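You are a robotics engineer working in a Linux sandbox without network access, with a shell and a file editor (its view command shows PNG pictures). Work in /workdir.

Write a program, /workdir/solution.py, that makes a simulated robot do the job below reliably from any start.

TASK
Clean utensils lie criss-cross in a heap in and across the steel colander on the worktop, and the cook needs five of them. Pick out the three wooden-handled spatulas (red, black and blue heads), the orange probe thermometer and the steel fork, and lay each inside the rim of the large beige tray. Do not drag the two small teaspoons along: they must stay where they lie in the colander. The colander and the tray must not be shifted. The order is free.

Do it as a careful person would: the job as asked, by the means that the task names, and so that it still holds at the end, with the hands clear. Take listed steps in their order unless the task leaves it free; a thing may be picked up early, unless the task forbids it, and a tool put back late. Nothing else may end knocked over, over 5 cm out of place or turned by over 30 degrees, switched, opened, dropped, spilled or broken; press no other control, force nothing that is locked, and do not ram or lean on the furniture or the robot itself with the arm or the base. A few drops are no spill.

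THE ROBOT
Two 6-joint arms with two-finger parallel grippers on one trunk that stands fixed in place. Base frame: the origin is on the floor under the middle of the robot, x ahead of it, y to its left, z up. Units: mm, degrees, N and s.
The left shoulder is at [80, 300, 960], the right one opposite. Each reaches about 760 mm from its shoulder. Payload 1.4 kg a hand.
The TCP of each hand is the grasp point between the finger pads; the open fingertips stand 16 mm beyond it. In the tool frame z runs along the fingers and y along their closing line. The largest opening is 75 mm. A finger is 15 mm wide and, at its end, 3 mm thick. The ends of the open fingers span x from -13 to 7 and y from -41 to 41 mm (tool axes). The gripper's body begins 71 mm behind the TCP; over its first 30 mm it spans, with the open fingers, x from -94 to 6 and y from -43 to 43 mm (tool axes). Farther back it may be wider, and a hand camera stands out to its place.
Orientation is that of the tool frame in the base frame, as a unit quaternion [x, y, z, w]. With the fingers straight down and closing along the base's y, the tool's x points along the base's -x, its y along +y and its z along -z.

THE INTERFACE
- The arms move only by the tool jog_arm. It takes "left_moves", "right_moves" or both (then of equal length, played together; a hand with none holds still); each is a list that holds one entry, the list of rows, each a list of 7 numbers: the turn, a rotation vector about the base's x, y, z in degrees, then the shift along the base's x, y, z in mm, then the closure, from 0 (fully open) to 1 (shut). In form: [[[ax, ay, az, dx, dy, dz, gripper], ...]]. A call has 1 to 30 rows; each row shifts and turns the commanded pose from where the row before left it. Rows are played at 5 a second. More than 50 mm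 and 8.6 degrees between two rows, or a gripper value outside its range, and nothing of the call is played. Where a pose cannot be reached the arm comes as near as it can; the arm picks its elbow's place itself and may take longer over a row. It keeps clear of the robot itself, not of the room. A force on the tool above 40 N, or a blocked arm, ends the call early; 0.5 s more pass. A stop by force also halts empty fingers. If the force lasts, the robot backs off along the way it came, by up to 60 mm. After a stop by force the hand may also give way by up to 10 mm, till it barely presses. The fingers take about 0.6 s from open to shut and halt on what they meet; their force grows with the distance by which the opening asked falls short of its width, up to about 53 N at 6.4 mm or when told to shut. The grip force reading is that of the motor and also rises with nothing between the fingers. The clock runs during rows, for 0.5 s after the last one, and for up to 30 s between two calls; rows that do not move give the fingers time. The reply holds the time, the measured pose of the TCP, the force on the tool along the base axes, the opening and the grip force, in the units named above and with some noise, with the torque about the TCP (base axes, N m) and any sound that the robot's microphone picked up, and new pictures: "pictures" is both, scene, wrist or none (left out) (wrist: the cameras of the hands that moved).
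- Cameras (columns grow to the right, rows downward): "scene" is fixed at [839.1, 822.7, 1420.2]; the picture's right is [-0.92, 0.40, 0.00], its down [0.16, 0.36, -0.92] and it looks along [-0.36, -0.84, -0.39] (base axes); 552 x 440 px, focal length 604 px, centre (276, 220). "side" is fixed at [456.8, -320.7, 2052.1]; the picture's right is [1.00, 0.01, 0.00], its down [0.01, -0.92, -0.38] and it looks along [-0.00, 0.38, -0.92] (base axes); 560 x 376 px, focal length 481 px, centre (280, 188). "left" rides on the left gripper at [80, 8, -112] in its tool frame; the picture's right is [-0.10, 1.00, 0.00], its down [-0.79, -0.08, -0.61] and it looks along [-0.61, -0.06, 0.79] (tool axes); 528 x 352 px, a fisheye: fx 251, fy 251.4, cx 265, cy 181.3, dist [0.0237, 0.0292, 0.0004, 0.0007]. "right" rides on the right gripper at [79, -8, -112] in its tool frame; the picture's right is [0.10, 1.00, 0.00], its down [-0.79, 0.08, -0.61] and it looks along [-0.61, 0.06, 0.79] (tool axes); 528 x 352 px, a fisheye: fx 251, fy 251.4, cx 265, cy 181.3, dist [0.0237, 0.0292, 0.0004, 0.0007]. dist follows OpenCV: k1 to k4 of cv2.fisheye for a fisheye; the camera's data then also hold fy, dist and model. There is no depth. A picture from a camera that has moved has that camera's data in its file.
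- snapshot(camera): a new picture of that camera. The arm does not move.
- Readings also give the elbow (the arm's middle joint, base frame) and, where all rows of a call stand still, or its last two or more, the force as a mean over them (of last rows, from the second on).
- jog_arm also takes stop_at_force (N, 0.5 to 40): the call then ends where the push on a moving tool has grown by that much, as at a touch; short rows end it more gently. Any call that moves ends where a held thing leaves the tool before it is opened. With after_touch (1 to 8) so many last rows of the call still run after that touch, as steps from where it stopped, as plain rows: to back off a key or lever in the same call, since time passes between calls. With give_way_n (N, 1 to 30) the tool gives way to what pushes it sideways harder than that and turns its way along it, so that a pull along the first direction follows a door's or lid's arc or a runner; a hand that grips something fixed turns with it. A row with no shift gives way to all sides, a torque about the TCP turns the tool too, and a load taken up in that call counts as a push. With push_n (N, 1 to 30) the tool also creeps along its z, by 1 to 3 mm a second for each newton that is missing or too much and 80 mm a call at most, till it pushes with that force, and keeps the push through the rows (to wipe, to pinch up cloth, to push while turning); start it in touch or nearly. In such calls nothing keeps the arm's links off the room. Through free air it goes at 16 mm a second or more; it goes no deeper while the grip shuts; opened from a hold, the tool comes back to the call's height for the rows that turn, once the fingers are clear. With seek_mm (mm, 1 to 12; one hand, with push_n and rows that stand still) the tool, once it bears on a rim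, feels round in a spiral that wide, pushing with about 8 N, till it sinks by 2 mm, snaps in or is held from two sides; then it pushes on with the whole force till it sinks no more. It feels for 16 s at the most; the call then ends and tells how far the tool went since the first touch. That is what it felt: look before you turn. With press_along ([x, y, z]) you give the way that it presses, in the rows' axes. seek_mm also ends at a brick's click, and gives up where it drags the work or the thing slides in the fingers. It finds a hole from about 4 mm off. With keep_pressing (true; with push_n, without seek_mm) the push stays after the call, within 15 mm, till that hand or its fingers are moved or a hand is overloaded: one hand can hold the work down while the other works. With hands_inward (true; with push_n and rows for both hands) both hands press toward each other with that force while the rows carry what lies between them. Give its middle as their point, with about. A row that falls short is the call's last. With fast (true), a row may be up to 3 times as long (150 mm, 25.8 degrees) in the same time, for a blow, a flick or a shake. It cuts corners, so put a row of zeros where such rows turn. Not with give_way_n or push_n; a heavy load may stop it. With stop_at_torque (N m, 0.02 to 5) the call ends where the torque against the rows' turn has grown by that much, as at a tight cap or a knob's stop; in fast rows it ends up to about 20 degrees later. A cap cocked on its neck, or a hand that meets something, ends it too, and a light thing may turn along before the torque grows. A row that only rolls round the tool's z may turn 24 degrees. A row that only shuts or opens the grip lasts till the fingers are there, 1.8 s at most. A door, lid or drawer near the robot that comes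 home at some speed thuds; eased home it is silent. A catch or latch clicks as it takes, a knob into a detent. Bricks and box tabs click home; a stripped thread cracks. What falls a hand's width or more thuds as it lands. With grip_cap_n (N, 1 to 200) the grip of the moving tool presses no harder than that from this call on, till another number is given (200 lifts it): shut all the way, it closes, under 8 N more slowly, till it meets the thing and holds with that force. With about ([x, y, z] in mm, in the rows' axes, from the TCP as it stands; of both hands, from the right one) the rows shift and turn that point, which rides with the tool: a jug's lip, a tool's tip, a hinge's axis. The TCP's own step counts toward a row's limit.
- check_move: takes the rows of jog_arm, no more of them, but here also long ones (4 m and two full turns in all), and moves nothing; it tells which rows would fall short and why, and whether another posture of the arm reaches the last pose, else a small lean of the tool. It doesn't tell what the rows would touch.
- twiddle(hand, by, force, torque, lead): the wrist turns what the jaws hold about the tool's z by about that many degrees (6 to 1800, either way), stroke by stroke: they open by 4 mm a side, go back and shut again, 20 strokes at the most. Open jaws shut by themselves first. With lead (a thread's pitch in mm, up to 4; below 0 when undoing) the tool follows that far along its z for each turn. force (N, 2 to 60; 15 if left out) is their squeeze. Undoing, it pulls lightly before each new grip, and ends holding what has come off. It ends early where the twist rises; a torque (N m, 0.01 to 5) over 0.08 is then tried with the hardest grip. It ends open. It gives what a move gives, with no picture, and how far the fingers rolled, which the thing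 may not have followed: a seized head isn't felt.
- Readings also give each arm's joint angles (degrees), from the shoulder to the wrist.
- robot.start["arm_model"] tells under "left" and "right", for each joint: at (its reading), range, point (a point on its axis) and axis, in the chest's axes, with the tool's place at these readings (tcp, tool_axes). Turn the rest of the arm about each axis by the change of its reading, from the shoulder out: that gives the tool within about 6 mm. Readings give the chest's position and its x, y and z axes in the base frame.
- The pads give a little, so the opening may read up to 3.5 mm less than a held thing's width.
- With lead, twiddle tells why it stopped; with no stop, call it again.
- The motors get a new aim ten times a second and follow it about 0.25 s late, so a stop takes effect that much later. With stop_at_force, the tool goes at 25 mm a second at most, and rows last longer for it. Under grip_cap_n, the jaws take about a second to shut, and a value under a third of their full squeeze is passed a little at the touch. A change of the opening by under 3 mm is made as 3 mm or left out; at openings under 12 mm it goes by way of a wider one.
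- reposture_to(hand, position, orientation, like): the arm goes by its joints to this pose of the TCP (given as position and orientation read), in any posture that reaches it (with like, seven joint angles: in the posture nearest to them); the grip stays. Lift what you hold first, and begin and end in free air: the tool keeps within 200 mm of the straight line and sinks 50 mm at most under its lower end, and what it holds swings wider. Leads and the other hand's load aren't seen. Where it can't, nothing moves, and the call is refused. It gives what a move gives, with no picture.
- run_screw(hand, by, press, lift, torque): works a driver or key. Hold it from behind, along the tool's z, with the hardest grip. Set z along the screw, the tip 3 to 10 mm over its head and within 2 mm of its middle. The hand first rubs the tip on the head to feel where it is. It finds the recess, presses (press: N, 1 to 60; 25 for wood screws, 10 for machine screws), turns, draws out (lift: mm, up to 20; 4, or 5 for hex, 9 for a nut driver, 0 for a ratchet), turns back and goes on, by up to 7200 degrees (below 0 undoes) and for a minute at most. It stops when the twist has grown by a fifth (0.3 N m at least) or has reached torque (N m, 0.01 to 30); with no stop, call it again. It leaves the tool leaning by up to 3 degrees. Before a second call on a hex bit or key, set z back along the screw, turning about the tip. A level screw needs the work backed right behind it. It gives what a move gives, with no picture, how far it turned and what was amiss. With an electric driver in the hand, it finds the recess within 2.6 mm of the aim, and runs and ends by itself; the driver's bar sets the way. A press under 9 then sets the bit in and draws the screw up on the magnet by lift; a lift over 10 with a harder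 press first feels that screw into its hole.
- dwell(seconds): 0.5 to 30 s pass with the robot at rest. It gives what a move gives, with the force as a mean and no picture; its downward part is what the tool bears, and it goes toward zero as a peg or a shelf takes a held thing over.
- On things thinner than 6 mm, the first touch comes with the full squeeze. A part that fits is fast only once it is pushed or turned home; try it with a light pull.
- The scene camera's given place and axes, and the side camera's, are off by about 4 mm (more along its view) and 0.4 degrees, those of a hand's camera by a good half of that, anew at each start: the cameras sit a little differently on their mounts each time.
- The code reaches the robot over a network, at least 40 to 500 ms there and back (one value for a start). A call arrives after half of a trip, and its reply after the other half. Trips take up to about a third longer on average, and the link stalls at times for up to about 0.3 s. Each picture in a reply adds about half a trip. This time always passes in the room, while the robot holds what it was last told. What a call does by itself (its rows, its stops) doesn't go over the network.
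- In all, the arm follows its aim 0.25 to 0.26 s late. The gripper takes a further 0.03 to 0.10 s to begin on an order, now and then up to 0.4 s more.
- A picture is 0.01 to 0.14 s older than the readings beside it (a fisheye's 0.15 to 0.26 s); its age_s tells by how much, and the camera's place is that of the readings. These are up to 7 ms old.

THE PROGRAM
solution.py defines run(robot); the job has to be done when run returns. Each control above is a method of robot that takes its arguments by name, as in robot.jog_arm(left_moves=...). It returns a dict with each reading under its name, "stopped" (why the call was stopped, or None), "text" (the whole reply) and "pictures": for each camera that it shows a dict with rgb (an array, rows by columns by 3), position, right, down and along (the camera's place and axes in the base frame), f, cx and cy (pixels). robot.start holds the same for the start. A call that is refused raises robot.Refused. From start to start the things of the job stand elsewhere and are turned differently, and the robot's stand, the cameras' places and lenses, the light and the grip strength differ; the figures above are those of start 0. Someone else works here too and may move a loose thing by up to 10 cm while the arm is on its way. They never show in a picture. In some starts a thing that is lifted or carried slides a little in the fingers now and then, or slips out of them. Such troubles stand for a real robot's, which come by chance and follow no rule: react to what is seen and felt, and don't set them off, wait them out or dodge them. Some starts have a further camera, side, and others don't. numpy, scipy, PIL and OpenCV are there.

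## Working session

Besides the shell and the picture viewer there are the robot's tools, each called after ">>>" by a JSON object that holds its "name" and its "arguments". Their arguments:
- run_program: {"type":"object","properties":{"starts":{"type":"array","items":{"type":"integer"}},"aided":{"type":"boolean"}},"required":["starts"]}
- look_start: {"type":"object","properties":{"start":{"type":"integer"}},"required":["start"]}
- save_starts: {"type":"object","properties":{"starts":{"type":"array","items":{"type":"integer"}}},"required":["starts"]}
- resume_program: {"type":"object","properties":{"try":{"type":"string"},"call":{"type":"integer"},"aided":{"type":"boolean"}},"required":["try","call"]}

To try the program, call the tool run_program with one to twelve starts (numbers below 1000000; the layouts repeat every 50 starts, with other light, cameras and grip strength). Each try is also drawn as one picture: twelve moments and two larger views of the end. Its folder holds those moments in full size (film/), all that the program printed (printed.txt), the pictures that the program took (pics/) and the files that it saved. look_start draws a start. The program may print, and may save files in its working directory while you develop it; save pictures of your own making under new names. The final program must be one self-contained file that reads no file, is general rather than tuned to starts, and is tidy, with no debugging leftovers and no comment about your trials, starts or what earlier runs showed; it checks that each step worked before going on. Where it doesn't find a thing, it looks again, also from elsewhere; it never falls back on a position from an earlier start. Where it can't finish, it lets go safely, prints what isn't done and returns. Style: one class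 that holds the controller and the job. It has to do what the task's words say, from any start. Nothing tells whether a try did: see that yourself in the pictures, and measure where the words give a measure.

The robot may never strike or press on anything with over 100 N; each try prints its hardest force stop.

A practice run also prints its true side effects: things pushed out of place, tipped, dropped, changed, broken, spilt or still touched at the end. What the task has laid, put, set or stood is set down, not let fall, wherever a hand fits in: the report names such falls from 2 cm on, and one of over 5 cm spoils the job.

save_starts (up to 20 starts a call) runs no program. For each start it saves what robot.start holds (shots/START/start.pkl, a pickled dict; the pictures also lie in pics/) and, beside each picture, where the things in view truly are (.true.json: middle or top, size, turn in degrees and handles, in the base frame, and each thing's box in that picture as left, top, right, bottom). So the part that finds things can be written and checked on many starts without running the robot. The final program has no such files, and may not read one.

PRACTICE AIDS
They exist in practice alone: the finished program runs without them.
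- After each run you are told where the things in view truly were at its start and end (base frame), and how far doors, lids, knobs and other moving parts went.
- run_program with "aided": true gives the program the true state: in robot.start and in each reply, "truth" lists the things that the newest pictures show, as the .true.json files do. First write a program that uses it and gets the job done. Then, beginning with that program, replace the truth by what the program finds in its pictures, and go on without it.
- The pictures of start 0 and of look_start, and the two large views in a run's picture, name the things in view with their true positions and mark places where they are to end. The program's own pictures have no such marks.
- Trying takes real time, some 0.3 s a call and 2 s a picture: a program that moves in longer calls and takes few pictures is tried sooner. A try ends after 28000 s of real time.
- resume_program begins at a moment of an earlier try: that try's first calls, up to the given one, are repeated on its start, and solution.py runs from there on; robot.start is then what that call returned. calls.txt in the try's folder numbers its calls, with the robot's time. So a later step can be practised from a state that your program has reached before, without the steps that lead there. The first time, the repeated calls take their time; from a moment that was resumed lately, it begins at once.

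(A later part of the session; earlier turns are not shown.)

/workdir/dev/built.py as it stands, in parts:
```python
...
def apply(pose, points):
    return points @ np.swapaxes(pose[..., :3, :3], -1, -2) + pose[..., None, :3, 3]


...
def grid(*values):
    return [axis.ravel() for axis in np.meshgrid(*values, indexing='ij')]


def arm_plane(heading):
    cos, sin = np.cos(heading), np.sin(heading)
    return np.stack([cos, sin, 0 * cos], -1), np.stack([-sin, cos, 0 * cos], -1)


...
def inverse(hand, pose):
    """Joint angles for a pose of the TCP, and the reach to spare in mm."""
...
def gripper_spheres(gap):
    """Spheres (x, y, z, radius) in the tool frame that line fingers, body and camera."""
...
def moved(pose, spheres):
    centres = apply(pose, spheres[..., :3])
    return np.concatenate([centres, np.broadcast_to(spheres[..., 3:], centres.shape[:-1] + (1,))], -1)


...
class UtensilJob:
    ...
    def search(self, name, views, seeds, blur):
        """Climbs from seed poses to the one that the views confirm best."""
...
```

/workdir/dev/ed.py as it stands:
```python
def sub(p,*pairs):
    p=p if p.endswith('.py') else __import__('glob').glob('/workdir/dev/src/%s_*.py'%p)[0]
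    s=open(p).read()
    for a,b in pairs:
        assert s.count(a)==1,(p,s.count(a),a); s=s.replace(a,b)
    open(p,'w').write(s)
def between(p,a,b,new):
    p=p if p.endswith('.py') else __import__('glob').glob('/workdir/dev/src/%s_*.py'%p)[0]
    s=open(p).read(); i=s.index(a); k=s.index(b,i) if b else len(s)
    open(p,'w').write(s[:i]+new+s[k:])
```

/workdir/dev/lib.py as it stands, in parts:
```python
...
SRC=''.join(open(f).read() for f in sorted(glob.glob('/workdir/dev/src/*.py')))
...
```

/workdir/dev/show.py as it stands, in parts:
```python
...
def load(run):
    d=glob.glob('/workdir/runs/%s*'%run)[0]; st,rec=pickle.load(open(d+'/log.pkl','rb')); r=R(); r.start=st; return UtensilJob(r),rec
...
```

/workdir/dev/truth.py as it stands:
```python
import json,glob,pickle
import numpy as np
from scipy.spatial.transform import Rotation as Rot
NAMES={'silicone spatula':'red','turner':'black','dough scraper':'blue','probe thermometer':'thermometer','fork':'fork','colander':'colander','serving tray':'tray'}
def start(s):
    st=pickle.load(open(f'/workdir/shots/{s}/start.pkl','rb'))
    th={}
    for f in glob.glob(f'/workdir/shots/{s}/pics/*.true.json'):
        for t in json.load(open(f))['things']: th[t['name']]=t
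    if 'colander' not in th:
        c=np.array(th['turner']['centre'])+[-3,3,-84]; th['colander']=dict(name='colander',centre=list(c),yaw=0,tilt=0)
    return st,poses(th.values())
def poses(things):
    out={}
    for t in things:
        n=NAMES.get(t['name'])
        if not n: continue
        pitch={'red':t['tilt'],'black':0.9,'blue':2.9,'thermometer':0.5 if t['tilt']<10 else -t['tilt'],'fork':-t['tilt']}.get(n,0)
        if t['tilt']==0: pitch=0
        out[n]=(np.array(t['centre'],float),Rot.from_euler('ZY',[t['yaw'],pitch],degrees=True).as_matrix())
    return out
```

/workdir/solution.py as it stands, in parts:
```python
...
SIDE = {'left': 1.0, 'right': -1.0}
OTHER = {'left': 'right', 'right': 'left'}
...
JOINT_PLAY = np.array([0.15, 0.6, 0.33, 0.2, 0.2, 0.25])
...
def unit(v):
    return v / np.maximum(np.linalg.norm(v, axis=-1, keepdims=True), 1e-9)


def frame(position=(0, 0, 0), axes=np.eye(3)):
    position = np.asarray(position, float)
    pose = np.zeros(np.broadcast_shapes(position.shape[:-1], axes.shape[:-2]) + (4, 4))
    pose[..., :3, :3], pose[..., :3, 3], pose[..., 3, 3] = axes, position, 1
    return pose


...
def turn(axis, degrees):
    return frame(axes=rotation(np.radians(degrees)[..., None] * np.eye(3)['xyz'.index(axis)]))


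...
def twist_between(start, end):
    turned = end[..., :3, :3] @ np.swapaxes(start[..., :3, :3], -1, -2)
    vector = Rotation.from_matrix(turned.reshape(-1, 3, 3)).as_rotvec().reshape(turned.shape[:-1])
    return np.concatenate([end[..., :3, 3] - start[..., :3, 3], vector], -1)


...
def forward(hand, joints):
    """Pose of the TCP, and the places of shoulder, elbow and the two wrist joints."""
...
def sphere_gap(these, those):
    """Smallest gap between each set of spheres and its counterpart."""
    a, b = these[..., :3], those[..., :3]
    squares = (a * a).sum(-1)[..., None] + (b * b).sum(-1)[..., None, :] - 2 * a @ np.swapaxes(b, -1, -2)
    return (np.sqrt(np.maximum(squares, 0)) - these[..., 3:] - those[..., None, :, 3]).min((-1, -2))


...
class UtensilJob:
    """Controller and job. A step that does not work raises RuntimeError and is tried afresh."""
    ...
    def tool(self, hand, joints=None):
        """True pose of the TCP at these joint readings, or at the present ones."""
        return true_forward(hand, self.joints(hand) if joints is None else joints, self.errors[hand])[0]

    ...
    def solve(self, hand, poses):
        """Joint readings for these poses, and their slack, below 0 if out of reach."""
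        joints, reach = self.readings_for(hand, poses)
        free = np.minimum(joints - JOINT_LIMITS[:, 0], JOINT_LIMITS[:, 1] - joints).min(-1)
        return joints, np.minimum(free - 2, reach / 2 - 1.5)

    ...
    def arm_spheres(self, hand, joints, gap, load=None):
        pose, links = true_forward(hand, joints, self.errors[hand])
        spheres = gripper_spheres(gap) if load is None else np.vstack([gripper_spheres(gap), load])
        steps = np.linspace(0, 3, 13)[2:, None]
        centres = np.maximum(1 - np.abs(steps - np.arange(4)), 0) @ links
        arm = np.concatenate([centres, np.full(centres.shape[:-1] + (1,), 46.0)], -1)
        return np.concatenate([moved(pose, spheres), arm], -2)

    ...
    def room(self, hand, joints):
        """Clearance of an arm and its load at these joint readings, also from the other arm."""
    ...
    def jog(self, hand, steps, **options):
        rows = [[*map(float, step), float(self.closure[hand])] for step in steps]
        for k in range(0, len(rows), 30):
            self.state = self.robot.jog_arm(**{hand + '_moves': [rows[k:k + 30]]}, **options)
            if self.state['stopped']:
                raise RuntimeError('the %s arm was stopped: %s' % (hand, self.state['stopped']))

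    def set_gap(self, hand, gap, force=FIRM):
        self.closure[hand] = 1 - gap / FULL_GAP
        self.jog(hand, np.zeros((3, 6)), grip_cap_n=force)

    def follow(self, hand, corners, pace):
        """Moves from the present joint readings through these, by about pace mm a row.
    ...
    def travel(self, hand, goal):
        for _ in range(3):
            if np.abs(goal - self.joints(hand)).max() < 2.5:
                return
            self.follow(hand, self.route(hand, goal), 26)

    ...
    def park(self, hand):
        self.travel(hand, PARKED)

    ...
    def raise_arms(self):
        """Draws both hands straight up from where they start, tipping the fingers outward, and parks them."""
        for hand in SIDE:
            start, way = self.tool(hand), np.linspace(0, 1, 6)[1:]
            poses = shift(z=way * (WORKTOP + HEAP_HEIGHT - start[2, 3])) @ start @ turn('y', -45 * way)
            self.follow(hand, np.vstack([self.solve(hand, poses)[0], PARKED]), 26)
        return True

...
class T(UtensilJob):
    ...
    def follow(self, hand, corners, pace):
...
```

```bash
cd /workdir/runs; for d in 012_start61 012_start64 012_start86; do echo == $d; grep -E 'TAKE|\| u|TROUBLE|gap (left|right) 0 ->|LAY' $d/log.txt | sed -E 's/^\[([0-9]+) [0-9]+\]/\1/; s/ (col|tra)[0-9.\/-]+[?!]*//g; s/ spatula//; s/ +/ /g' | awk '{ if ($2=="TAKE") {t=substr($3,1,3)}; if ($2 ~ /^D/) { o=$1" "$2" "$3; for(i=4;i<=NF;i++){ if ($i ~ /^(red|blu|bla|the|for)/ && substr($i,1,3)!=t) continue; o=o" "$i}; print o } else print }' | cut -c1-140 | uniq | head -75; done | head -190
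```

```text
== 012_start61
34 TAKE red left w 18 cost 9.1 u-64 lean30 roll37 skew-0 off[-0.7 -0.9]
54 gap left 0 -> 19.4 49.9
59 D5 lss red0.65/1.8 {1 0 1 y-0 t13/12} | u-65 lean30 roll39 skew-0 off[-0.1 -0. ]
66 D6 lss red0.63/1.3 {2 -1 1 y-0 t39/39} | u-68 lean30 roll40 skew0 off[1.6 1.2]
66 TAKE red right w 18 cost 10.7 u0 lean-20 roll0 skew-0 off[ 0. -0.9]
73 D7 rss red0.71/1.2 {-0 -1 0 y-0 t40/39} | u-66 lean30 roll40 skew1 off[1.9 0.8]
78 D8 rss red0.71/1.0 {-0 -1 -0 y-1 t41/39} | u-65 lean30 roll41 skew1 off[1.4 1.6]
81 gap right 0 -> 17.3 50.3
88 D9 rss red0.68/1.5 {1 -0 1 y-0 t40/39} | u-1 lean-19 roll-1 skew-0 off[ 1.6 -1.9]
93 D10 rss red0.70/1.9 {1 2 1 y-1 t2/2} | u1 lean-20 roll-3 skew-0 off[ 1.6 -2. ]
93 LAY cost 0.6 piv 0 [ 0. -2.8 10.2 0. 0.4 23.4 8.5] [ -0. -80. 0.] 180
113 TAKE black left w 60 cost 7.3 u94 lean-47 roll2 skew-0 off[-0.1 -1.7]
132 gap left 0 -> 59.2 49.8
137 D15 lss bla0.64/1.5 {2 -0 -1 y-0 t10/10} | u93 lean-47 roll0 skew1 off[ 0.8 -0.2]
142 D16 lss bla0.77/2.1 {1 1 0 y-0 t0/0} | u96 lean-47 roll-0 skew1 off[ 0.7 -0. ]
142 LAY cost 3.4 piv 0 [ 0. -0.1 7.3 0. 3.3 33.4 8.5] [ 0. 76. 0.] 180
165 TAKE blue left w 18 cost 14.2 u37 lean-6 roll46 skew-0 off[-3. -3.]
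186 gap left 0 -> 18.2 50.1
191 D21 lss blu0.78/1.5 {1 1 0 y-0 t3/3} | u36 lean-5 roll48 skew0 off[-2.9 -2.9]
196 D22 lss blu0.49/1.5 {-1 0 1 y-0 t2/2} | u37 lean-6 roll49 skew0 off[-2.3 -3.4]
196 TAKE blue right w 18 cost 10.6 u-109 lean40 roll0 skew0 off[ 0. -0.8]
203 D23 rss blu0.47/1.4 {-1 0 1 y-1 t2/2} | u37 lean-5 roll49 skew0 off[-1.5 -3.3]
209 D24 rss blu0.44/1.3 {-1 -1 0 y-1 t2/2} | u37 lean-5 roll49 skew0 off[-1.4 -4.1]
212 gap right 0 -> 17.3 49.9
219 D25 rss blu0.49/2.0 {-1 0 1 y0 t2/2} | u-109 lean40 roll-0 skew0 off[-1.1 -1. ]
224 D26 rss blu0.49/2.0 {1 -2 -0 y-1 t1/2} | u-110 lean40 roll-0 skew0 off[-1.3 -0.7]
224 LAY cost 1.7 piv 0 [ 0. 0.4 8.4 0. 1.6 50.7 8.5] [0. 0. 0.] -0
248 TAKE thermometer left w 33 cost 11.0 u-53 lean68 roll-1 skew0 off[-0. -1.]
271 gap left 0 -> 33.3 49.7
276 D31 lss >NEW0.52(8) the0.69/1.0 {1 -1 -1 y1 t3/1} | u-52 lean67 roll-2 skew0 off[1.5 0.3]
281 D32 lss the0.27/0.8>NEW0.57(60) {-5 -13 25 y-2 t19/14} | u-47 lean52 roll29 skew2 off[ 7.1 -12.4]
281 TAKE thermometer right w 33 cost 11.3 u-16 lean-40 roll0 skew-0 off[ 0. -0.8]
291 D33 rss the0.13/0.4!! {-5 -13 25 y-2 t19/14} | u-47 lean52 roll29 skew2 off[ 7.1 -12.4]
291 TROUBLE thermometer the thermometer is not where it was
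296 D34 lss the0.48/0.7>NEW0.66(17) {2 -25 18 y-8 t11/44} | u-52 lean55 roll31 skew2 off[19.4 -7.4]
296 TAKE thermometer right w 3.6 cost 13.0 u61 lean-30 roll0 skew-0 off[ 0. -0.9]
303 D35 rss the0.04/0.3? {1 -26 17 y-8 t11/45} | u-52 lean55 roll31 skew2 off[19.4 -7.4]
308 D36 rss the0.07/0.2? {1 -25 18 y-7 t11/45} | u-52 lean55 roll31 skew2 off[19.4 -7.4]
311 gap right 0 -> 0.0 38.6
311 TROUBLE thermometer the fingers missed the thermometer
318 D37 lss the0.19/0.4>NEW0.69(32) {6 -11 28 y2 t8/46} | u-56 lean51 roll32 skew15 off[ 15.3 -11.5]
318 TAKE thermometer right w 33 cost 11.6 u-16 lean-40 roll0 skew-0 off[ 0. -0.8]
328 D38 rss the-0.05/0.5!! {6 -11 28 y2 t8/46} | u-56 lean51 roll32 skew15 off[ 15.3 -11.5]
328 TROUBLE thermometer the thermometer is not where it was
333 D39 lss the0.47/0.8>NEW0.78(16) {16 9 39 y-6 t35/56} | u-63 lean44 roll12 skew16 off[ -0.7 -18. ]
333 TAKE thermometer right w 33 cost 12.7 u-16 lean-40 roll0 skew-0 off[ 0. -0.8]
341 D40 rss the0.23/0.4? {15 10 39 y-6 t35/56} | u-63 lean44 roll12 skew16 off[ -0.7 -18. ]
347 D41 rss the0.28/0.3? {16 10 38 y-6 t35/56} | u-63 lean44 roll12 skew16 off[ -0.7 -18. ]
351 gap right 0 -> 14.6 50.0
355 TROUBLE thermometer the thermometer has slipped out
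371 TAKE fork left w 24 cost 15.1 u40 lean-72 roll8 skew3 off[-0.3 -1. ]
389 TROUBLE fork the fingers did not get to the fork
405 TAKE fork left w 24 cost 14.4 u40 lean-72 roll8 skew4 off[-0.4 -1.1]
426 gap left 0 -> 23.0 49.6
431 D48 lss for0.40/0.2? {0 -0 2 y2 t28/27} | u40 lean-73 roll8 skew-0 off[-0.2 -1.1]
436 D49 lss for0.60/0.6 {-3 2 1 y1 t14/20} | u42 lean-73 roll9 skew0 off[ 0.6 -0.1]
436 TAKE fork right w 10 cost 8.4 u-20 lean30 roll0 skew0 off[ 0. -0.9]
443 D50 rss for0.56/0.4 {-4 1 -2 y0 t13/20} | u42 lean-74 roll11 skew1 off[2.1 1.3]
448 D51 rss for0.64/0.4 {3 1 -3 y1 t13/20} | u36 lean-74 roll11 skew1 off[1.4 2.5]
453 gap right 0 -> 9.1 50.3
460 D52 rss for0.70/0.4 {0 1 -3 y1 t13/20} | u-19 lean29 roll-1 skew-0 off[-2. -0.6]
465 D53 rss for0.39/0.3? {2 -1 -4 y-0 t1/8} | u-19 lean29 roll-1 skew-0 off[-2. -0.6]
465 LAY cost 1.0 piv 0 [ 0. 1.2 12.1 0.2 0.8 37.9 8.2] [-42. 32. 0.] -0
== 012_start64
37 TAKE red right w 18 cost 6.5 u-110 lean71 roll1 skew0 off[ 0. -1.3]
56 gap right 0 -> 17.3 54.3
61 D5 rss red0.68/2.5 {1 0 1 y0 t11/10} | u-109 lean71 roll1 skew-1 off[-2. -3.]
66 D6 rss red0.73/2.0 {0 -2 -1 y-1 t24/24} | u-113 lean72 roll0 skew-1 off[-2.7 -4.3]
66 LAY cost 3.1 piv 24 [ 0. -0. 11.6 2.6 0.3 34.1 7. ] [ 0. -80. 0.] 0
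71 gap right 0 -> 17.7 8.2
91 TAKE black left w 18 cost 11.5 u44 lean-17 roll36 skew-0 off[-1.7 -2.4]
114 gap left 0 -> 19.4 54.0
119 D11 lss bla0.78/1.6 {1 -0 1 y-0 t8/9} | u43 lean-17 roll35 skew-0 off[-2.2 0.6]
124 D12 lss bla0.67/1.9 {-1 1 1 y-0 t35/35} | u44 lean-17 roll33 skew-0 off[-2.4 1. ]
124 TAKE black right w 18 cost 11.2 u-109 lean40 roll0 skew0 off[ 0. -0.8]
131 D13 rss bla0.71/1.8 {-0 1 1 y-0 t35/35} | u44 lean-17 roll34 skew0 off[-2.8 2. ]
136 D14 rss bla0.69/1.7 {-0 2 1 y-0 t35/35} | u43 lean-17 roll34 skew-0 off[-2.6 2.6]
139 gap right 0 -> 17.3 54.4
146 D15 rss bla0.68/1.8 {-1 1 1 y-0 t34/34} | u-109 lean40 roll-1 skew-0 off[-1.3 -0.2]
151 D16 rss bla0.75/1.3 {-1 -1 -1 y-0 t2/2} | u-111 lean40 roll1 skew-0 off[-0.7 0.2]
151 LAY cost 1.7 piv 0 [ 0. -0.8 7.5 0. 1.6 51.3 8.5] [0. 0. 0.] 0
172 TAKE blue right w 18 cost 11.2 u-107 lean80 roll1 skew0 off[ 0. -0.6]
194 TROUBLE blue the fingers did not get to the blue spatula
206 TAKE blue right w 18 cost 11.3 u-110 lean80 roll1 skew0 off[ 0. -0.4]
224 gap right 0 -> 17.0 54.0
229 D24 rss blu0.65/2.4 {2 -1 3 y0 t4/3} | u-108 lean81 roll-0 skew0 off[-3.2 0.5]
234 D25 rss blu0.66/2.6 {-1 -1 -2 y0 t33/33} | u-110 lean80 roll0 skew0 off[-2.7 2.8]
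234 LAY cost 7.6 piv 32 [7. 7. 6.4 3.2 3.5 7.7 5.7] [ 0. 80. 0.] 0
237 gap right 0 -> 17.7 9.3
262 TAKE thermometer right w 33 cost 3.1 u-73 lean58 roll-0 skew0 off[-0. -1.1]
284 TROUBLE thermometer the fingers did not get to the thermometer
296 TAKE thermometer left w 3.6 cost 28.3 u53 lean30 roll-37 skew0 off[-0.4 -0.6]
315 gap left 0 -> 3.1 54.2
320 D33 lss the0.77/1.9 {1 1 -1 y0 t31/35} | u53 lean29 roll-34 skew1 off[-0.8 -3. ]
325 D34 lss the0.61/1.8 {0 1 1 y0 t50/50} | u53 lean28 roll-40 skew0 off[-0.5 -3.4]
325 TAKE thermometer right w 3.6 cost 26.3 u90 lean0 roll20 skew0 off[ 0.3 -0.9]
332 D35 rss the0.62/1.0 {-0 0 1 y0 t50/50} | u53 lean28 roll-41 skew0 off[-0.2 -2.6]
337 D36 rss the0.61/1.0 {-0 0 1 y1 t50/50} | u54 lean28 roll-41 skew1 off[-0.9 -2.3]
343 gap right 0 -> 3.1 54.5
350 D37 rss the0.63/1.1 {-0 -0 1 y1 t50/50} | u90 lean-0 roll19 skew1 off[-1.6 -3.1]
355 D38 rss the0.84/1.6 {-2 -2 -0 y-0 t49/45} | u91 lean-2 roll11 skew1 off[-2.1 -3.2]
356 LAY cost 10.8 piv -48 [28. 17.2 10.8 6.4 2.1 0.9 7.2] [-42. 44. 0.] 0
363 gap right 0 -> 3.7 8.9
392 TAKE fork left w 24 cost 9.1 u39 lean-62 roll0 skew-0 off[ 0. -1.3]
409 gap left 0 -> 22.8 53.8
414 D43 lss for0.36/1.4>NEW0.53(4) {-8 -1 -0 y-0 t30/28} | u47 lean-62 roll-4 skew0 off[-0.7 -1.9]
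419 D44 lss for0.25/1.1>NEW0.59(41) {25 4 -5 y-1 t11/35} | u15 lean-61 roll30 skew-0 off[-5.7 5.6]
419 TAKE fork right w 10 cost 9.0 u-45 lean30 roll0 skew0 off[ 0. -0.9]
429 D45 rss for0.38/0.5 {25 1 -2 y-0 t20/34} | u16 lean-61 roll19 skew-1 off[-5.5 1.7]
435 D46 rss for0.27/0.6!! {25 2 -2 y-0 t20/35} | u16 lean-61 roll19 skew-1 off[-5.5 1.7]
443 TROUBLE fork the fingers did not get to the fork
451 D47 lss for0.36/0.7>NEW0.73(22) {18 -8 6 y-1 t53/51} | u16 lean-64 roll2 skew1 off[14.1 -4.6]
451 TAKE fork right w 10 cost 8.8 u-45 lean40 roll0 skew0 off[ 0. -0.8]
454 TROUBLE fork the right arm was stopped: stopped in row 3 (right hand): the arm was blocked (hand on the other arm); the commanded pose i
460 D48 lss for0.01/0.6!! {23 -13 4 y-1 t26/23} | u16 lean-64 roll2 skew1 off[14.1 -4.6]
460 TAKE fork right w 10 cost 9.8 u-57 lean40 roll0 skew0 off[ 0. -0.8]
466 D49 rss for0.18/0.6!! {24 -14 3 y-1 t26/23} | u16 lean-64 roll2 skew1 off[14.1 -4.6]
472 D50 rss for0.03/0.5!! {24 -14 3 y-1 t26/23} | u16 lean-64 roll2 skew1 off[14.1 -4.6]
480 gap right 0 -> 0.0 40.5
480 TROUBLE fork the fingers missed the fork
487 D51 lss for0.13/1.0>NEW0.57(41) {-7 1 2 y-0 t40/40} | u46 lean-76 roll5 skew-0 off[-2.7 -5.3]
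487 TAKE fork right w 10 cost 9.3 u-57 lean30 roll0 skew0 off[ 0. -0.9]
494 D52 rss for0.33/0.8 {0 1 3 y-1 t45/40} | u39 lean-75 roll-1 skew-0 off[-2.7 -4.9]
500 D53 rss for0.36/0.7 {2 1 2 y-1 t48/40} | u37 lean-76 roll-4 skew0 off[-1.8 -5.2]
508 gap right 0 -> 9.2 54.0
515 D54 rss for0.58/0.9 {1 0 1 y-0 t41/41} | u-57 lean31 roll-6 skew0 off[-1.4 -1.4]
520 D55 rss for0.57/1.2 {-2 -1 -0 y0 t15/7} | u-56 lean30 roll-15 skew0 off[-2.7 0.1]
520 LAY cost 1.0 piv 0 [ 0. 15. 12. 0.7 0.1 28.9 8.5] [-42. -40. 0.] 0
== 012_start86
33 TAKE red left w 18 cost 9.6 u-100 lean30 roll40 skew-0 off[-1. -1.2]
54 gap left 0 -> 19.2 56.3
59 D5 lss red0.77/1.9 {1 1 1 y-1 t12/12} | u-101 lean31 roll41 skew1 off[-1.7 1.8]
64 D6 lss red0.66/1.9 {-1 0 -0 y0 t20/20} | u-99 lean30 roll40 skew0 off[-1.3 3.5]
64 TAKE red right w 18 cost 8.5 u45 lean20 roll0 skew0 off[ 0. -0.9]
74 D7 rss red0.71/1.9 {-1 1 1 y0 t19/19} | u-100 lean30 roll40 skew0 off[-1.5 3.4]
80 D8 rss red0.70/2.0 {-2 0 0 y0 t19/19} | u-100 lean30 roll40 skew0 off[-1.6 3.8]
88 TROUBLE red the fingers did not get to the red spatula
93 D9 lss red0.71/1.9 {-0 -1 -0 y1 t21/20} | u-98 lean30 roll40 skew0 off[-0.3 4.1]
93 TAKE red right w 18 cost 8.3 u45 lean20 roll0 skew0 off[ 0. -0.9]
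100 D10 rss red0.71/1.8 {-1 -1 1 y0 t21/20} | u-98 lean30 roll40 skew1 off[-0.1 4.2]
106 D11 rss red0.68/1.6 {-1 -1 0 y0 t20/20} | u-97 lean30 roll40 skew1 off[0.1 3. ]
110 gap right 0 -> 17.3 56.3
118 D12 rss red0.69/1.3 {-2 -1 -0 y0 t20/20} | u45 lean20 roll-0 skew-0 off[-0.6 -1. ]
123 D13 rss red0.64/1.3 {-1 -2 -1 y0 t1/0} | u45 lean20 roll-1 skew-0 off[-0.9 -0.6]
123 LAY cost 0.5 piv 0 [0. 0.8 8.8 0. 0.5 9.1 8.5] [ 0. -80. 0.] 0
143 TAKE black left w 60 cost 8.7 u95 lean-52 roll0 skew-0 off[-0. -0.8]
164 gap left 0 -> 59.2 56.1
169 D18 lss bla0.55/2.1 {1 -1 2 y0 t10/10} | u94 lean-52 roll-0 skew-1 off[-2.8 -0.4]
174 D19 lss bla0.69/2.2 {1 1 -0 y0 t13/13} | u95 lean-53 roll-1 skew-1 off[-2.9 -0.1]
174 LAY cost 5.4 piv 8 [-7. -8.2 11.4 1.8 3.3 10.5 6.9] [ 0. 76. 0.] 180
178 gap left 0 -> 59.8 8.6
200 TAKE blue left w 18 cost 17.8 u34 lean-6 roll49 skew-0 off[-3.2 -2.8]
218 TROUBLE blue the fingers did not get to the blue spatula
229 TAKE blue left w 18 cost 17.7 u32 lean-4 roll49 skew-0 off[-3.4 -3. ]
247 gap left 0 -> 9.3 56.1
252 D27 lss blu0.85/1.8 {1 1 1 y0 t38/39} | u33 lean-14 roll89 skew0 off[-10.3 1.8]
257 D28 lss blu0.64/1.6 {-0 0 1 y-0 t8/9} | u34 lean-14 roll89 skew-0 off[-10.3 2.6]
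257 TAKE blue right w 18 cost 9.0 u-65 lean30 roll0 skew0 off[ 0. -0.9]
264 D29 rss blu0.66/1.6 {-1 0 1 y-0 t8/8} | u33 lean-15 roll89 skew-0 off[-10.3 3.8]
269 D30 rss blu0.67/1.6 {-1 0 -0 y-0 t9/8} | u34 lean-15 roll89 skew0 off[-10.3 3.6]
274 gap right 0 -> 17.0 56.3
281 D31 rss blu0.64/1.8 {-1 0 -0 y0 t10/10} | u-64 lean30 roll-0 skew0 off[-1.8 -1. ]
286 D32 rss blu0.66/1.8 | u-63 lean30 roll-1 skew-0 off[-0.7 -1.1]
286 LAY cost 1.7 piv 0 [ 0. 0.5 9.2 0. 1.6 41.7 8.5] [0. 0. 0.] 0
310 TAKE thermometer left w 33 cost 7.6 u-48 lean72 roll-4 skew0 off[-0.1 -1.2]
331 gap left 0 -> 33.3 56.0
336 D37 lss the0.59/0.8 {1 1 1 y-0 t2/2} | u-48 lean71 roll-2 skew0 off[ 1. -1.8]
341 D38 lss the0.53/1.1 {1 -1 -1 y-0 t31/32} | u-49 lean72 roll-1 skew-0 off[ 1.2 -1.7]
341 LAY cost 5.7 piv 24 [-21. -20.2 13.4 5.3 0. 4.4 8.5] [-28. -40. -0.] -0
346 gap left 0 -> 33.9 9.1
373 TAKE fork left w 24 cost 20.0 u40 lean-75 roll-4 skew5 off[0. 0.1]
396 gap left 0 -> 23.0 56.2
401 D43 lss for0.36/0.9>NEW0.55(25) {13 0 1 y1 t34/29} | u27 lean-81 roll-3 skew1 off[-2.3 -4.4]
406 D44 lss for0.16/0.8>NEW0.51(30) {9 7 -7 y1 t38/21} | u29 lean-72 roll-47 skew1 off[-10.1 7.6]
406 TAKE fork right w 10 cost 8.1 u-33 lean40 roll0 skew0 off[ 0. -0.8]
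414 D45 rss for0.53/0.9 {10 5 -7 y2 t34/21} | u28 lean-71 roll-43 skew-0 off[-9.3 9.3]
419 D46 rss for0.42/0.7 {9 5 -9 y0 t41/21} | u30 lean-75 roll-50 skew1 off[-6.3 9.4]
426 gap right 0 -> 5.8 56.1
433 D47 rss for0.24/0.9>NEW0.67(17) {-3 -0 1 y-0 t129/51} | u-21 lean39 roll90 skew0 off[10. -0.4]
438 D48 rss for0.66/0.8 {-2 -1 1 y1 t9/178} | u-20 lean39 roll83 skew0 off[ 9.3 -2.3]
438 TAKE fork left w 10 cost 12.6 u-69 lean40 roll-20 skew0 off[-0.3 -0.7]
446 D49 lss for0.74/1.0 {-1 -2 2 y0 t10/178} | u-21 lean39 roll82 skew1 off[10. -2.3]
452 D50 lss for0.85/0.9 {-2 -2 2 y1 t9/178} | u-20 lean39 roll82 skew0 off[10.3 -2.1]
458 gap left 0 -> 9.0 55.9
460 TROUBLE fork no clear way for the right arm
469 D51 lss >NEW0.43(4) for0.62/1.2 {-2 -2 1 y1 t27/157} | u-72 lean40 roll-14 skew1 off[1.5 0.1]
471 TROUBLE fork no clear way for the left arm
479 D52 lss for0.65/0.9 {-2 -2 0 y1 t18/164} | u-71 lean41 roll-12 skew0 off[ 1.8 -1.2]
482 LAY cost 2.6 piv 0 [-7. 4.9 13.2 0.9 0.9 19.4 8.5] [-42. 28. 0.] -0
```

```bash
cd /workdir/dev; cp -r src src_012; python - <<'E'
from ed import *
between('e','    def follow(','    def travel(','''    def follow(self, hand, corners, pace):
        """Moves from the present joint readings through these, by about pace mm a row.

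        Friction keeps a joint behind its command, so the command leads it in the way that it goes."""
        corners = np.vstack([self.joints(hand), corners])
        joints = np.vstack([np.linspace(a, b, 60) for a, b in zip(corners, corners[1:])])
        poses = forward(hand, joints)[0]
        steps = twist_between(poses[:-1], poses[1:])
        sizes = np.max([np.linalg.norm(steps[:, :3], axis=-1), 270 * np.linalg.norm(steps[:, 3:], axis=-1),
                        3 * np.abs(np.diff(joints, axis=0)).max(-1)], 0)
        way = np.r_[0, np.cumsum(sizes + 1e-9)]
        marks = np.linspace(0, way[-1], 2 + int(way[-1] / pace))
        joints = np.stack([np.interp(marks, way, angles) for angles in joints.T], -1)
        leads = [self.lead[hand]]
        for change in np.diff(joints, axis=0):
            leads.append(np.clip(leads[-1] + change, -JOINT_PLAY, JOINT_PLAY))
        self.lead[hand] = leads[-1]
        poses = forward(hand, joints + leads)[0]
        steps = twist_between(poses[:-1], poses[1:])
        self.jog(hand, np.vstack([np.c_[np.degrees(steps[:, 3:]), steps[:, :3]], np.zeros(6)]))

''')
E
cat > e3_tail.py <<'E'

import pickle
def run(robot):
    j=UtensilJob(robot); j.raise_arms(); log=[]; rng=j.rng
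    def sample(h,n,mid,sp):
        P=frame(rng.normal(mid,sp,(n,3)))@turn('z',rng.uniform(0,360,n))@turn('y',180+rng.normal(0,45,n))@turn('z',rng.uniform(0,360,n))
        q,s=j.solve(h,P); return P[s>6],q[s>6]
    for it in range(16):
        g=list(SIDE)[it%2]; t=OTHER[g]; j.park(t)
        P,q=sample(g,5000,(500,-40*SIDE[g]*rng.random()*3,1230),(40,40,30)); ok=j.room(g,q)>35; q=q[ok]
        try: j.travel(g,q[0])
        except RuntimeError as e: print(e); continue
        j.set_gap(g,18); j.set_gap(t,38); qg=j.joints(g); A=j.arm_spheres(g,qg,18)
        P,q=sample(t,20000,j.tool(g)[:3,3],(110,110,70)); P,q=P[:1500],q[:1500]
        gap=sphere_gap(j.arm_spheres(t,q,38).astype('f4'),A.astype('f4')); P=P[(gap>-25)&(gap<-5)]; n=0
        for p in P:
            d=unit(rng.normal(0,1,(12,3))+[0,SIDE[t],0]); pre=frame(110*d)@p; qq,s=j.solve(t,pre)
            gp=np.where(s>4,sphere_gap(j.arm_spheres(t,qq,38),A),-99); k=gp.argmax()
            if gp[k]<55: continue
            path=np.concatenate([forward(t,np.linspace(j.joints(t),qq[k],5))[0],frame(np.linspace(75,0,26)[:,None]*d[k])@p])
            st=twist_between(path[:-1],path[1:]); rows=np.c_[np.degrees(st[:,3:]),st[:,:3],np.full(30,j.closure[t])]
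            try: r=robot.check_move(**{t+'_moves':[rows.tolist()]}); txt=r['text']
            except robot.Refused as e: txt='REF '+str(e)
            log.append((g,qg,path[1:],txt)); n+=1
            if n>=45: break
    for h in SIDE: j.park(h)
    pickle.dump(log,open('e3.pkl','wb'))
E
python -c "
from lib import *
open('/workdir/solution.py','w').write(SRC+open('e3_tail.py').read())"; grep -h "JOG" /workdir/runs/012_*/log.txt | grep -E "reach|short" | sed -E 's/.*approached as far as the arm can: //' | cut -c1-170 | head -30
```

```text
row 17 (row 17: joint 4 at its end (1 is at the shoulder); short by 15.0 mm and 4.0 degrees)', "right joints allow a turn about the tool's z of: [0.0, -50.0]"]
row 12 (row 12: joint 4 at its end (1 is at the shoulder); short by 20.0 mm and 7.0 degrees)', "right joints allow a turn about the tool's z of: [0.0, -80.0]"]
row 16 (row 16: joint 4 at its end (1 is at the shoulder); short by 19.0 mm and 7.0 degrees)', "right joints allow a turn about the tool's z of: [0.0, -20.0]"]
row 14 (row 14: joint 4 at its end (1 is at the shoulder); short by 18.0 mm and 7.0 degrees)', "right joints allow a turn about the tool's z of: [0.0, -40.0]"]
row 5 (row 5: joint 4 at its end (1 is at the shoulder); short by 17.0 mm and 6.0 degrees)', "right joints allow a turn about the tool's z of: [0.0, -50.0]"]
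row 1 (row 1: joint 4 at its end (1 is at the shoulder); short by 8.0 mm and 3.0 degrees)', "right joints allow a turn about the tool's z of: [0.0, -50.0]"]
row 26 (row 26: the arm can't take that pose from this posture; short by 8.0 mm and 7.0 degrees)", "left joints allow a turn about the tool's z of: [10.0, 0.0]"]
row 11 (row 11: joint 4 at its end (1 is at the shoulder); short by 10.0 mm and 4.0 degrees)', "right joints allow a turn about the tool's z of: [0.0, -60.0]"]
row 2 (row 2: joint 4 at its end (1 is at the shoulder); short by 19.0 mm and 7.0 degrees)', "right joints allow a turn about the tool's z of: [0.0, -60.0]"]
row 2 (row 2: joint 4 at its end (1 is at the shoulder); short by 19.0 mm and 7.0 degrees)', "right joints allow a turn about the tool's z of: [0.0, -60.0]"]
row 2 (row 2: joint 4 at its end (1 is at the shoulder); short by 7.0 mm and 3.0 degrees)', "right joints allow a turn about the tool's z of: [0.0, -10.0]"]
row 1 (row 1: joint 4 at its end (1 is at the shoulder); short by 6.0 mm and 1.0 degrees)', "right joints allow a turn about the tool's z of: [0.0, -10.0]"]
row 3 (row 3: joint 4 at its end (1 is at the shoulder); short by 5.0 mm and 2.0 degrees)', "right joints allow a turn about the tool's z of: [0.0, -10.0]"]
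row 2 (row 2: joint 4 at its end (1 is at the shoulder); short by 11.0 mm and 3.0 degrees)', "right joints allow a turn about the tool's z of: [0.0, -10.0]"]
row 2 (row 2: the arm would meet the other arm; short by 20.0 mm and 2.0 degrees)', "left joints allow a turn about the tool's z of: [70.0, 0.0]"]
row 1 (row 1: the arm would meet the other arm; short by 18.0 mm and 3.0 degrees)', "left joints allow a turn about the tool's z of: [70.0, 0.0]"]
row 17 (row 17: the arm would meet the other arm; short by 21.0 mm and 3.0 degrees)', "right joints allow a turn about the tool's z of: [120.0, -120.0]", 'the right upper
row 1 (row 1: the arm would meet the other arm; short by 20.0 mm and 2.0 degrees)', "right joints allow a turn about the tool's z of: [120.0, -120.0]"]
row 1 (row 1: the arm would meet the other arm; short by 20.0 mm and 2.0 degrees)', "right joints allow a turn about the tool's z of: [120.0, -120.0]"]
row 1 (row 1: the arm would meet the other arm; short by 10.0 mm and 1.0 degrees)', "right joints allow a turn about the tool's z of: [120.0, -120.0]"]
row 1 (row 1: the arm would meet the other arm; short by 10.0 mm and 1.0 degrees)', "right joints allow a turn about the tool's z of: [120.0, -120.0]"]
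row 1 (row 1: the arm would meet the other arm; short by 10.0 mm and 1.0 degrees)', "right joints allow a turn about the tool's z of: [120.0, -120.0]"]
row 1 (row 1: the arm would meet the other arm; short by 8.0 mm and 1.0 degrees)', "right joints allow a turn about the tool's z of: [120.0, -120.0]"]
row 1 (row 1: the arm would meet the other arm; short by 7.0 mm and 1.0 degrees)', "right joints allow a turn about the tool's z of: [120.0, -120.0]"]
row 1 (row 1: the arm would meet the other arm; short by 7.0 mm and 1.0 degrees)', "right joints allow a turn about the tool's z of: [120.0, -120.0]"]
row 1 (row 1: the arm would meet the other arm; short by 6.0 mm and 1.0 degrees)', "right joints allow a turn about the tool's z of: [120.0, 0.0]", 'the right upper arm l
row 1 (row 1: the arm would meet the other arm; short by 8.0 mm and 1.0 degrees)', "right joints allow a turn about the tool's z of: [120.0, 0.0]", 'the right upper arm l
row 1 (row 1: the arm would meet the other arm; short by 7.0 mm and 1.0 degrees)', "right joints allow a turn about the tool's z of: [120.0, 0.0]"]
row 1 (row 1: the arm would meet the other arm; short by 8.0 mm and 1.0 degrees)', "right joints allow a turn about the tool's z of: [120.0, 0.0]"]
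row 1 (row 1: the arm would meet the other arm; short by 7.0 mm and 1.0 degrees)', "right joints allow a turn about the tool's z of: [120.0, 0.0]"]
```

>>> {"name": "run_program", "arguments": {"starts": [240], "aided": true}}

```text
start 240: the program ran to its end; ended at 288 s after 775 calls; force stops 0; side effects: none; picture: runs/015_start240/film.png
truly, at the start (base frame, mm): silicone spatula middle [526.0, 112.0, 1075.0], turned 39.0 degrees; serving tray middle [605.0, -238.0, 924.0], turned 0.0 degrees; turner middle [532.0, 106.0, 1065.0], turned 130.0 degrees; dough scraper middle [528.0, 105.0, 1054.0], turned 80.0 degrees; probe thermometer middle [559.0, 125.0, 1010.0], turned 36.0 degrees; fork middle [513.0, 129.0, 995.0], turned 143.0 degrees; dishwasher power button middle [482.0, -416.0, 771.0], slid to -0.0 (shut 0.0, open 2.0); dishwasher program dial middle [473.0, -475.0, 777.0], turned to 0.0 degrees (shut 0.0, open 240.0); granite board middle [569.0, 178.0, 916.0], turned 0.0 degrees; washing machine start button middle [539.0, -156.0, 760.0], slid to -0.0 (shut 0.0, open 2.0); colander middle [528.0, 110.0, 986.0], turned 0.0 degrees; washing machine program dial middle [531.0, 102.0, 776.0], turned to -0.0 degrees (shut 0.0, open 315.0); washing machine soap drawer middle [622.0, 280.0, 770.0], slid to 0.0 (shut 0.0, open 200.0); teaspoon middle [619.0, 110.0, 929.0], turned 110.0 degrees; washing machine power button middle [539.0, -51.0, 760.0], slid to -0.0 (shut 0.0, open 2.0)
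truly, at the end (base frame, mm): silicone spatula middle [526.0, 112.0, 1075.0], turned 39.0 degrees; serving tray middle [605.0, -238.0, 924.0], turned 0.0 degrees; turner middle [532.0, 106.0, 1065.0], turned 130.0 degrees; dough scraper middle [528.0, 105.0, 1054.0], turned 80.0 degrees; probe thermometer middle [559.0, 125.0, 1010.0], turned 36.0 degrees; fork middle [513.0, 129.0, 995.0], turned 143.0 degrees
truly, parts that move: dishwasher power button slides from 0 (shut) to 2 (open) mm: -0 at the start, -0 to -0 on the way, -0 at the end; dishwasher program dial turns from 0 (shut) to 240 (open) degrees: 0 at the start, 0 to 0 on the way, 0 at the end; washing machine start button slides from 0 (shut) to 2 (open) mm: -0 at the start, -0 to -0 on the way, -0 at the end; washing machine program dial turns from 0 (shut) to 315 (open) degrees: -0 at the start, -0 to -0 on the way, -0 at the end; washing machine soap drawer slides from 0 (shut) to 200 (open) mm: 0 at the start, 0 to 0 on the way, 0 at the end; washing machine power button slides from 0 (shut) to 2 (open) mm: -0 at the start, -0 to -0 on the way, -0 at the end
```

```bash
cd /workdir/dev; python - <<'E'
import pickle,re,collections
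log=pickle.load(open('/workdir/runs/015_start240/e3.pkl','rb')); print(len(log))
for l in log[:3]: print(l[3][:700]); print('--')
c=collections.Counter()
for l in log:
    for m in set(re.findall(r'rows? [\d\-, to]+: ([^;]*);',l[3])): c[re.sub(r'\d+','N',m)]+=1
print(c)
E
```

```text
704
every row is in reach
--
right hand would fall short: row 25, 26, 27, 28, 29, 30 (row 25: the arm would meet the other arm; short by 5.0 mm and 0.0 degrees; no clear posture reaches the last pose from here; it does with the tool turned by [8.0, 1.0, 12.0] degrees about the base axes)
--
every row is in reach
--
Counter({'the arm would meet the other arm': 235, "the arm would meet the robot's body": 2})
```

```bash
cd /workdir/dev; cat > an5.py <<'E'
from lib import *
import re
log=pickle.load(open('/workdir/runs/015_start240/e3.pkl','rb'))
Q={'g':[],'t':[]}; Y=[]; H=[]; ID=[]
for n,(g,qg,path,txt) in enumerate(log):
    t=OTHER[g]; m=re.search(r'fall short: row ([\d, ]+) \(row (\d+): ([^;]*);',txt)
    first=int(m.group(2)) if m else 99
    if m and ('other arm' not in m.group(3) or first<7): continue
    q=inverse(t,path)[0]
    # short>=5mm reported: rows are 3 mm apart
    free=list(range(4,min(first-1-3,28),2)); 
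    for k in free[-3:]: Q['g'].append(qg); Q['t'].append(q[k]); Y.append(0); H.append(g); ID.append(n)
    if m: Q['g'].append(qg); Q['t'].append(q[first-2]); Y.append(1); H.append(g); ID.append(n)
Y=np.array(Y); print(len(Y),Y.sum())
pickle.dump((Q,Y,H),open('guard.pkl','wb'))
def parts(h,q,gap):
    P,L=forward(h,q); s=gripper_spheres(gap); out={}
    out['fing']=moved(P,s[s[:,2]>-70]); out['body']=moved(P,s[(s[:,2]<=-70)&(s[:,0]<3)]); out['cam']=moved(P,s[(s[:,2]<=-70)&(s[:,0]>=3)])
    for n,i in (('upper',0),('fore',1),('wrist',2)): out[n]=np.c_[np.linspace(L[i],L[i+1],8),np.full(8,46.)]
    return out
G=[]
for qg,qt,g in zip(Q['g'],Q['t'],H):
    a,b=parts(g,qg,18),parts(OTHER[g],qt,38); G.append({(x,y):sphere_gap(a[x],b[y]) for x in a for y in b})
al=np.array([min(g.values()) for g in G])
print('blocked gap pct',np.percentile(al[Y==1],[0,10,50,90,97,100]),'free',np.percentile(al[Y==0],[0,10,50]))
names=list(a)
for i,x in enumerate(names):
    for y in names[i:]:
        v=np.array([min(g[x,y],g[y,x]) for g in G]); print(x,y,'free min',np.percentile(v[Y==0],[0,1,5]).round(),'blocked as nearest',np.sort(v[(Y==1)&(v==al)])[::-1][:8].round())
E
python an5.py
```

```text
2103 187
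blocked gap pct [-22.3  -14.72   0.91  36.75  47.83  55.55] free [-29.75 -14.11  -2.44]
fing fing free min [-19. -16. -11.] blocked as nearest [ 10.   1.   0.  -9.  -9. -17.]
fing body free min [-22. -18. -13.] blocked as nearest [42. 36. 30. 26. 23. 21. 19. 17.]
fing cam free min [-26. -21.  -9.] blocked as nearest [22. 11.  5.  4. -6. -9.]
fing upper free min [ 67. 118. 173.] blocked as nearest []
fing fore free min [-14.  13.  31.] blocked as nearest [16. 12.  7.  6.  5.  4.  2.  1.]
fing wrist free min [-8.  2.  9.] blocked as nearest [56. 55. 52. 48. 46. 41. 40. 33.]
body body free min [-27. -16.  -6.] blocked as nearest [48. 41. 41. 38. 34. 31. 30. 24.]
body cam free min [-30. -16.  -5.] blocked as nearest [ 39.  27.  19.  15.  -0. -14. -14.]
body upper free min [ 51. 124. 166.] blocked as nearest []
body fore free min [-8. 19. 35.] blocked as nearest [ 15.  -2.  -5. -12.]
body wrist free min [-12.  -1.  11.] blocked as nearest [50. 49. 37. 36. 33. 29. 27. 22.]
cam cam free min [-20.  -9.  33.] blocked as nearest []
cam upper free min [ 20. 136. 183.] blocked as nearest []
cam fore free min [-9. 24. 48.] blocked as nearest [ 22.  19.   4.   1. -17.]
cam wrist free min [-12.  -1.  13.] blocked as nearest [46. 39. 37. 27. 22. 20. 12.  4.]
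upper upper free min [299. 341. 363.] blocked as nearest []
upper fore free min [125. 174. 216.] blocked as nearest []
upper wrist free min [ 56. 129. 173.] blocked as nearest []
fore fore free min [ 34.  84. 106.] blocked as nearest []
fore wrist free min [-2. 42. 66.] blocked as nearest [32.]
wrist wrist free min [-5. 23. 47.] blocked as nearest [17.]
```

```bash
cd /workdir/dev; cat > an6.py <<'E'
from lib import *
Q,Y,H=pickle.load(open('guard.pkl','rb')); H=np.array(H)
def frames(h,q):
    P,L=forward(h,q); out,ac=arm_plane(-SIDE[h]*np.radians(q[0])); F={'tool':P}
    for n,i in (('fore',1),('wrist',2)):
        x=unit(L[i+1]-L[i]); F[n]=frame(L[i+1],np.stack([x,ac,np.cross(x,ac)],-1))
    s=np.vstack([moved(P,gripper_spheres(28))]+[np.c_[np.linspace(L[i],L[i+1],8),np.full(8,40.)] for i in (1,2)])
    return F,s
D=[(frames(g,qg),frames(OTHER[g],qt)) for qg,qt,g in zip(Q['g'],Q['t'],H)]
al=np.array([sphere_gap(a[1],b[1]) for a,b in D]); todo=(Y==1)&(al>12); print('unexplained',todo.sum())
C={'tool':np.stack(grid(np.arange(-140,141,20),np.arange(-120,121,20),np.arange(-280,-39,20)),-1),
   'wrist':np.stack(grid(np.arange(-120,121,20),np.arange(-100,101,20),np.arange(-120,121,20)),-1),
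   'fore':np.stack(grid(np.arange(-200,81,20),np.arange(-80,81,20),np.arange(-100,101,20)),-1)}
dist={}
for f,c in C.items():
    M=np.zeros((len(D),len(c)),'f4')
    for i,(a,b) in enumerate(D):
        M[i]=np.minimum(*[(np.linalg.norm(apply(u[0][f],c)[:,None].astype('f4')-v[1][:,:3].astype('f4'),axis=-1)-v[1][:,3]).min(1) for u,v in ((a,b),(b,a))])
    dist[f]=M
for it in range(5):
    best=[]
    for f,M in dist.items():
        r=np.percentile(M[(Y==0)&(al>10)],0.7,axis=0)+8; cov=(M[todo]<r).sum(0); k=cov.argmax(); best.append((cov[k],f,C[f][k],r[k],k))
    print([b[:4] for b in best]); b=max(best,key=lambda b:b[0]); todo&=~(dist[b[1]][:,b[4]]<b[3]); print(' left',todo.sum(),np.sort(al[todo])[::-1][:8].round())
E
time python an6.py
```

```text
unexplained 61
[(np.int64(10), 'tool', array([-100,   80, -220]), np.float32(0.20264196)), (np.int64(22), 'wrist', array([ 0,  0, 60]), np.float32(40.255753)), (np.int64(11), 'fore', array([20, 20, 60]), np.float32(55.33976))]
 left 39 [61. 55. 55. 52. 52. 52. 48. 45.]
[(np.int64(5), 'tool', array([-140,   20, -120]), np.float32(1.94385)), (np.int64(10), 'wrist', array([-40, -80,  80]), np.float32(8.087927)), (np.int64(6), 'fore', array([20, 20, 60]), np.float32(55.33976))]
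 left 29 [61. 55. 55. 52. 52. 44. 41. 40.]
[(np.int64(4), 'tool', array([-140,   20, -120]), np.float32(1.94385)), (np.int64(8), 'wrist', array([ 40, -40,  80]), np.float32(5.928809)), (np.int64(4), 'fore', array([-60,  20,  80]), np.float32(62.5474))]
 left 21 [61. 55. 55. 52. 44. 41. 39. 38.]
[(np.int64(3), 'tool', array([-140,  -60,  -40]), np.float32(-18.245481)), (np.int64(6), 'wrist', array([20, 20, 80]), np.float32(22.044758)), (np.int64(4), 'fore', array([-60,  20,  80]), np.float32(62.5474))]
 left 15 [61. 55. 55. 52. 44. 38. 33. 28.]
[(np.int64(3), 'tool', array([ 80, 100, -40]), np.float32(-9.941587)), (np.int64(4), 'wrist', array([-20,   0,  80]), np.float32(27.96733)), (np.int64(4), 'fore', array([-60,  20,  80]), np.float32(62.5474))]
 left 11 [61. 55. 55. 52. 33. 28. 27. 20.]
real	1m32.339s
user	1m22.911s
sys	0m6.814s
```

```bash
cd /workdir/dev; cat > an7.py <<'E'
from lib import *
Q,Y,H=pickle.load(open('guard.pkl','rb')); H=np.array(H)
def sph(h,q,up,back,gap,body):
    P,L=forward(h,q); out,ac=arm_plane(-SIDE[h]*np.radians(q[0])); x=unit(L[3]-L[2]); top=np.cross(x,ac)
    pts=np.vstack([np.linspace(L[1],L[2],6),np.linspace(L[2],L[3],3),L[3]+up*top,L[3]+up*top-back*x])
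    return np.vstack([moved(P,np.vstack([gripper_spheres(gap),body])),np.c_[pts,np.full(len(pts),46.)]])
for up,back,body in ((0,0,np.zeros((0,4))),(60,0,np.zeros((0,4))),(60,50,np.zeros((0,4))),(70,50,np.zeros((0,4))),(60,50,[(-44,0,-100,55)]),(60,50,[(-44,0,-100,55),(40,0,-110,35)])):
    a=np.array([sphere_gap(sph(g,qg,up,back,18,body),sph(OTHER[g],qt,up,back,38,body)) for qg,qt,g in zip(Q['g'],Q['t'],H)])
    print(up,back,len(body),'blocked',np.sort(a[Y==1])[::-1][[0,1,2,3,4,6,10,20,40,90]].round(),'free',np.percentile(a[Y==0],[1,10,30,50]).round())
    if up==60 and back==50 and not len(body):
        for k in np.argsort(-a*(Y==1))[:8]: print('   ',a[k].round(),H[k],Q['g'][k].round(),Q['t'][k].round())
E
time python an7.py
```

```text
0 0 0 blocked [56. 55. 53. 50. 49. 48. 42. 36. 22.  2.] free [-22. -14.  -8.  -2.]
60 0 0 blocked [16. 12. 11. 11. 11.  8.  7.  3.  0. -7.] free [-23. -15.  -8.  -4.]
60 50 0 blocked [11.  8.  8.  7.  7.  5.  3.  2. -1. -7.] free [-24. -15.  -8.  -4.]
    11.0 right [ 51.  14.  57.  52. 114. -86.] [29. 29. 56. 34. 71. 70.]
    8.0 right [  43.   34.   46.   25.  123. -100.] [ 52. -14. 104.  18.  76.  13.]
    8.0 right [ 60.  31.  46.  30. 125. -85.] [ 12.  23.  60.  61. 105.  49.]
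    7.0 right [ 60.  31.  46.  30. 125. -85.] [ 13.  13.  90. -17.  58. -70.]
    7.0 left [37.  6. 68. 27. 85. 39.] [ 41.   4.  96.  12. 145.  93.]
    7.0 right [ 51.  14.  57.  52. 114. -86.] [ 31.  21.  60.  58. 100. -69.]
    5.0 right [ 62.   6.  57.  58. 116. -76.] [ 50. -21. 106.  39. 122.   5.]
    5.0 right [ 62.   6.  57.  58. 116. -76.] [ 49. -18.  97.  60.  86. -42.]
70 50 0 blocked [ 11.   9.   8.   8.   7.   3.   2.  -0.  -4. -10.] free [-24. -15.  -9.  -4.]
60 50 1 blocked [ 8.  8.  7.  7.  5.  4.  3.  1. -2. -9.] free [-32. -21. -11.  -6.]
60 50 2 blocked [  8.   8.   7.   5.   5.   3.   3.   1.  -3. -10.] free [-34. -23. -13.  -7.]
real	0m11.018s
user	0m10.640s
sys	0m0.045s
```

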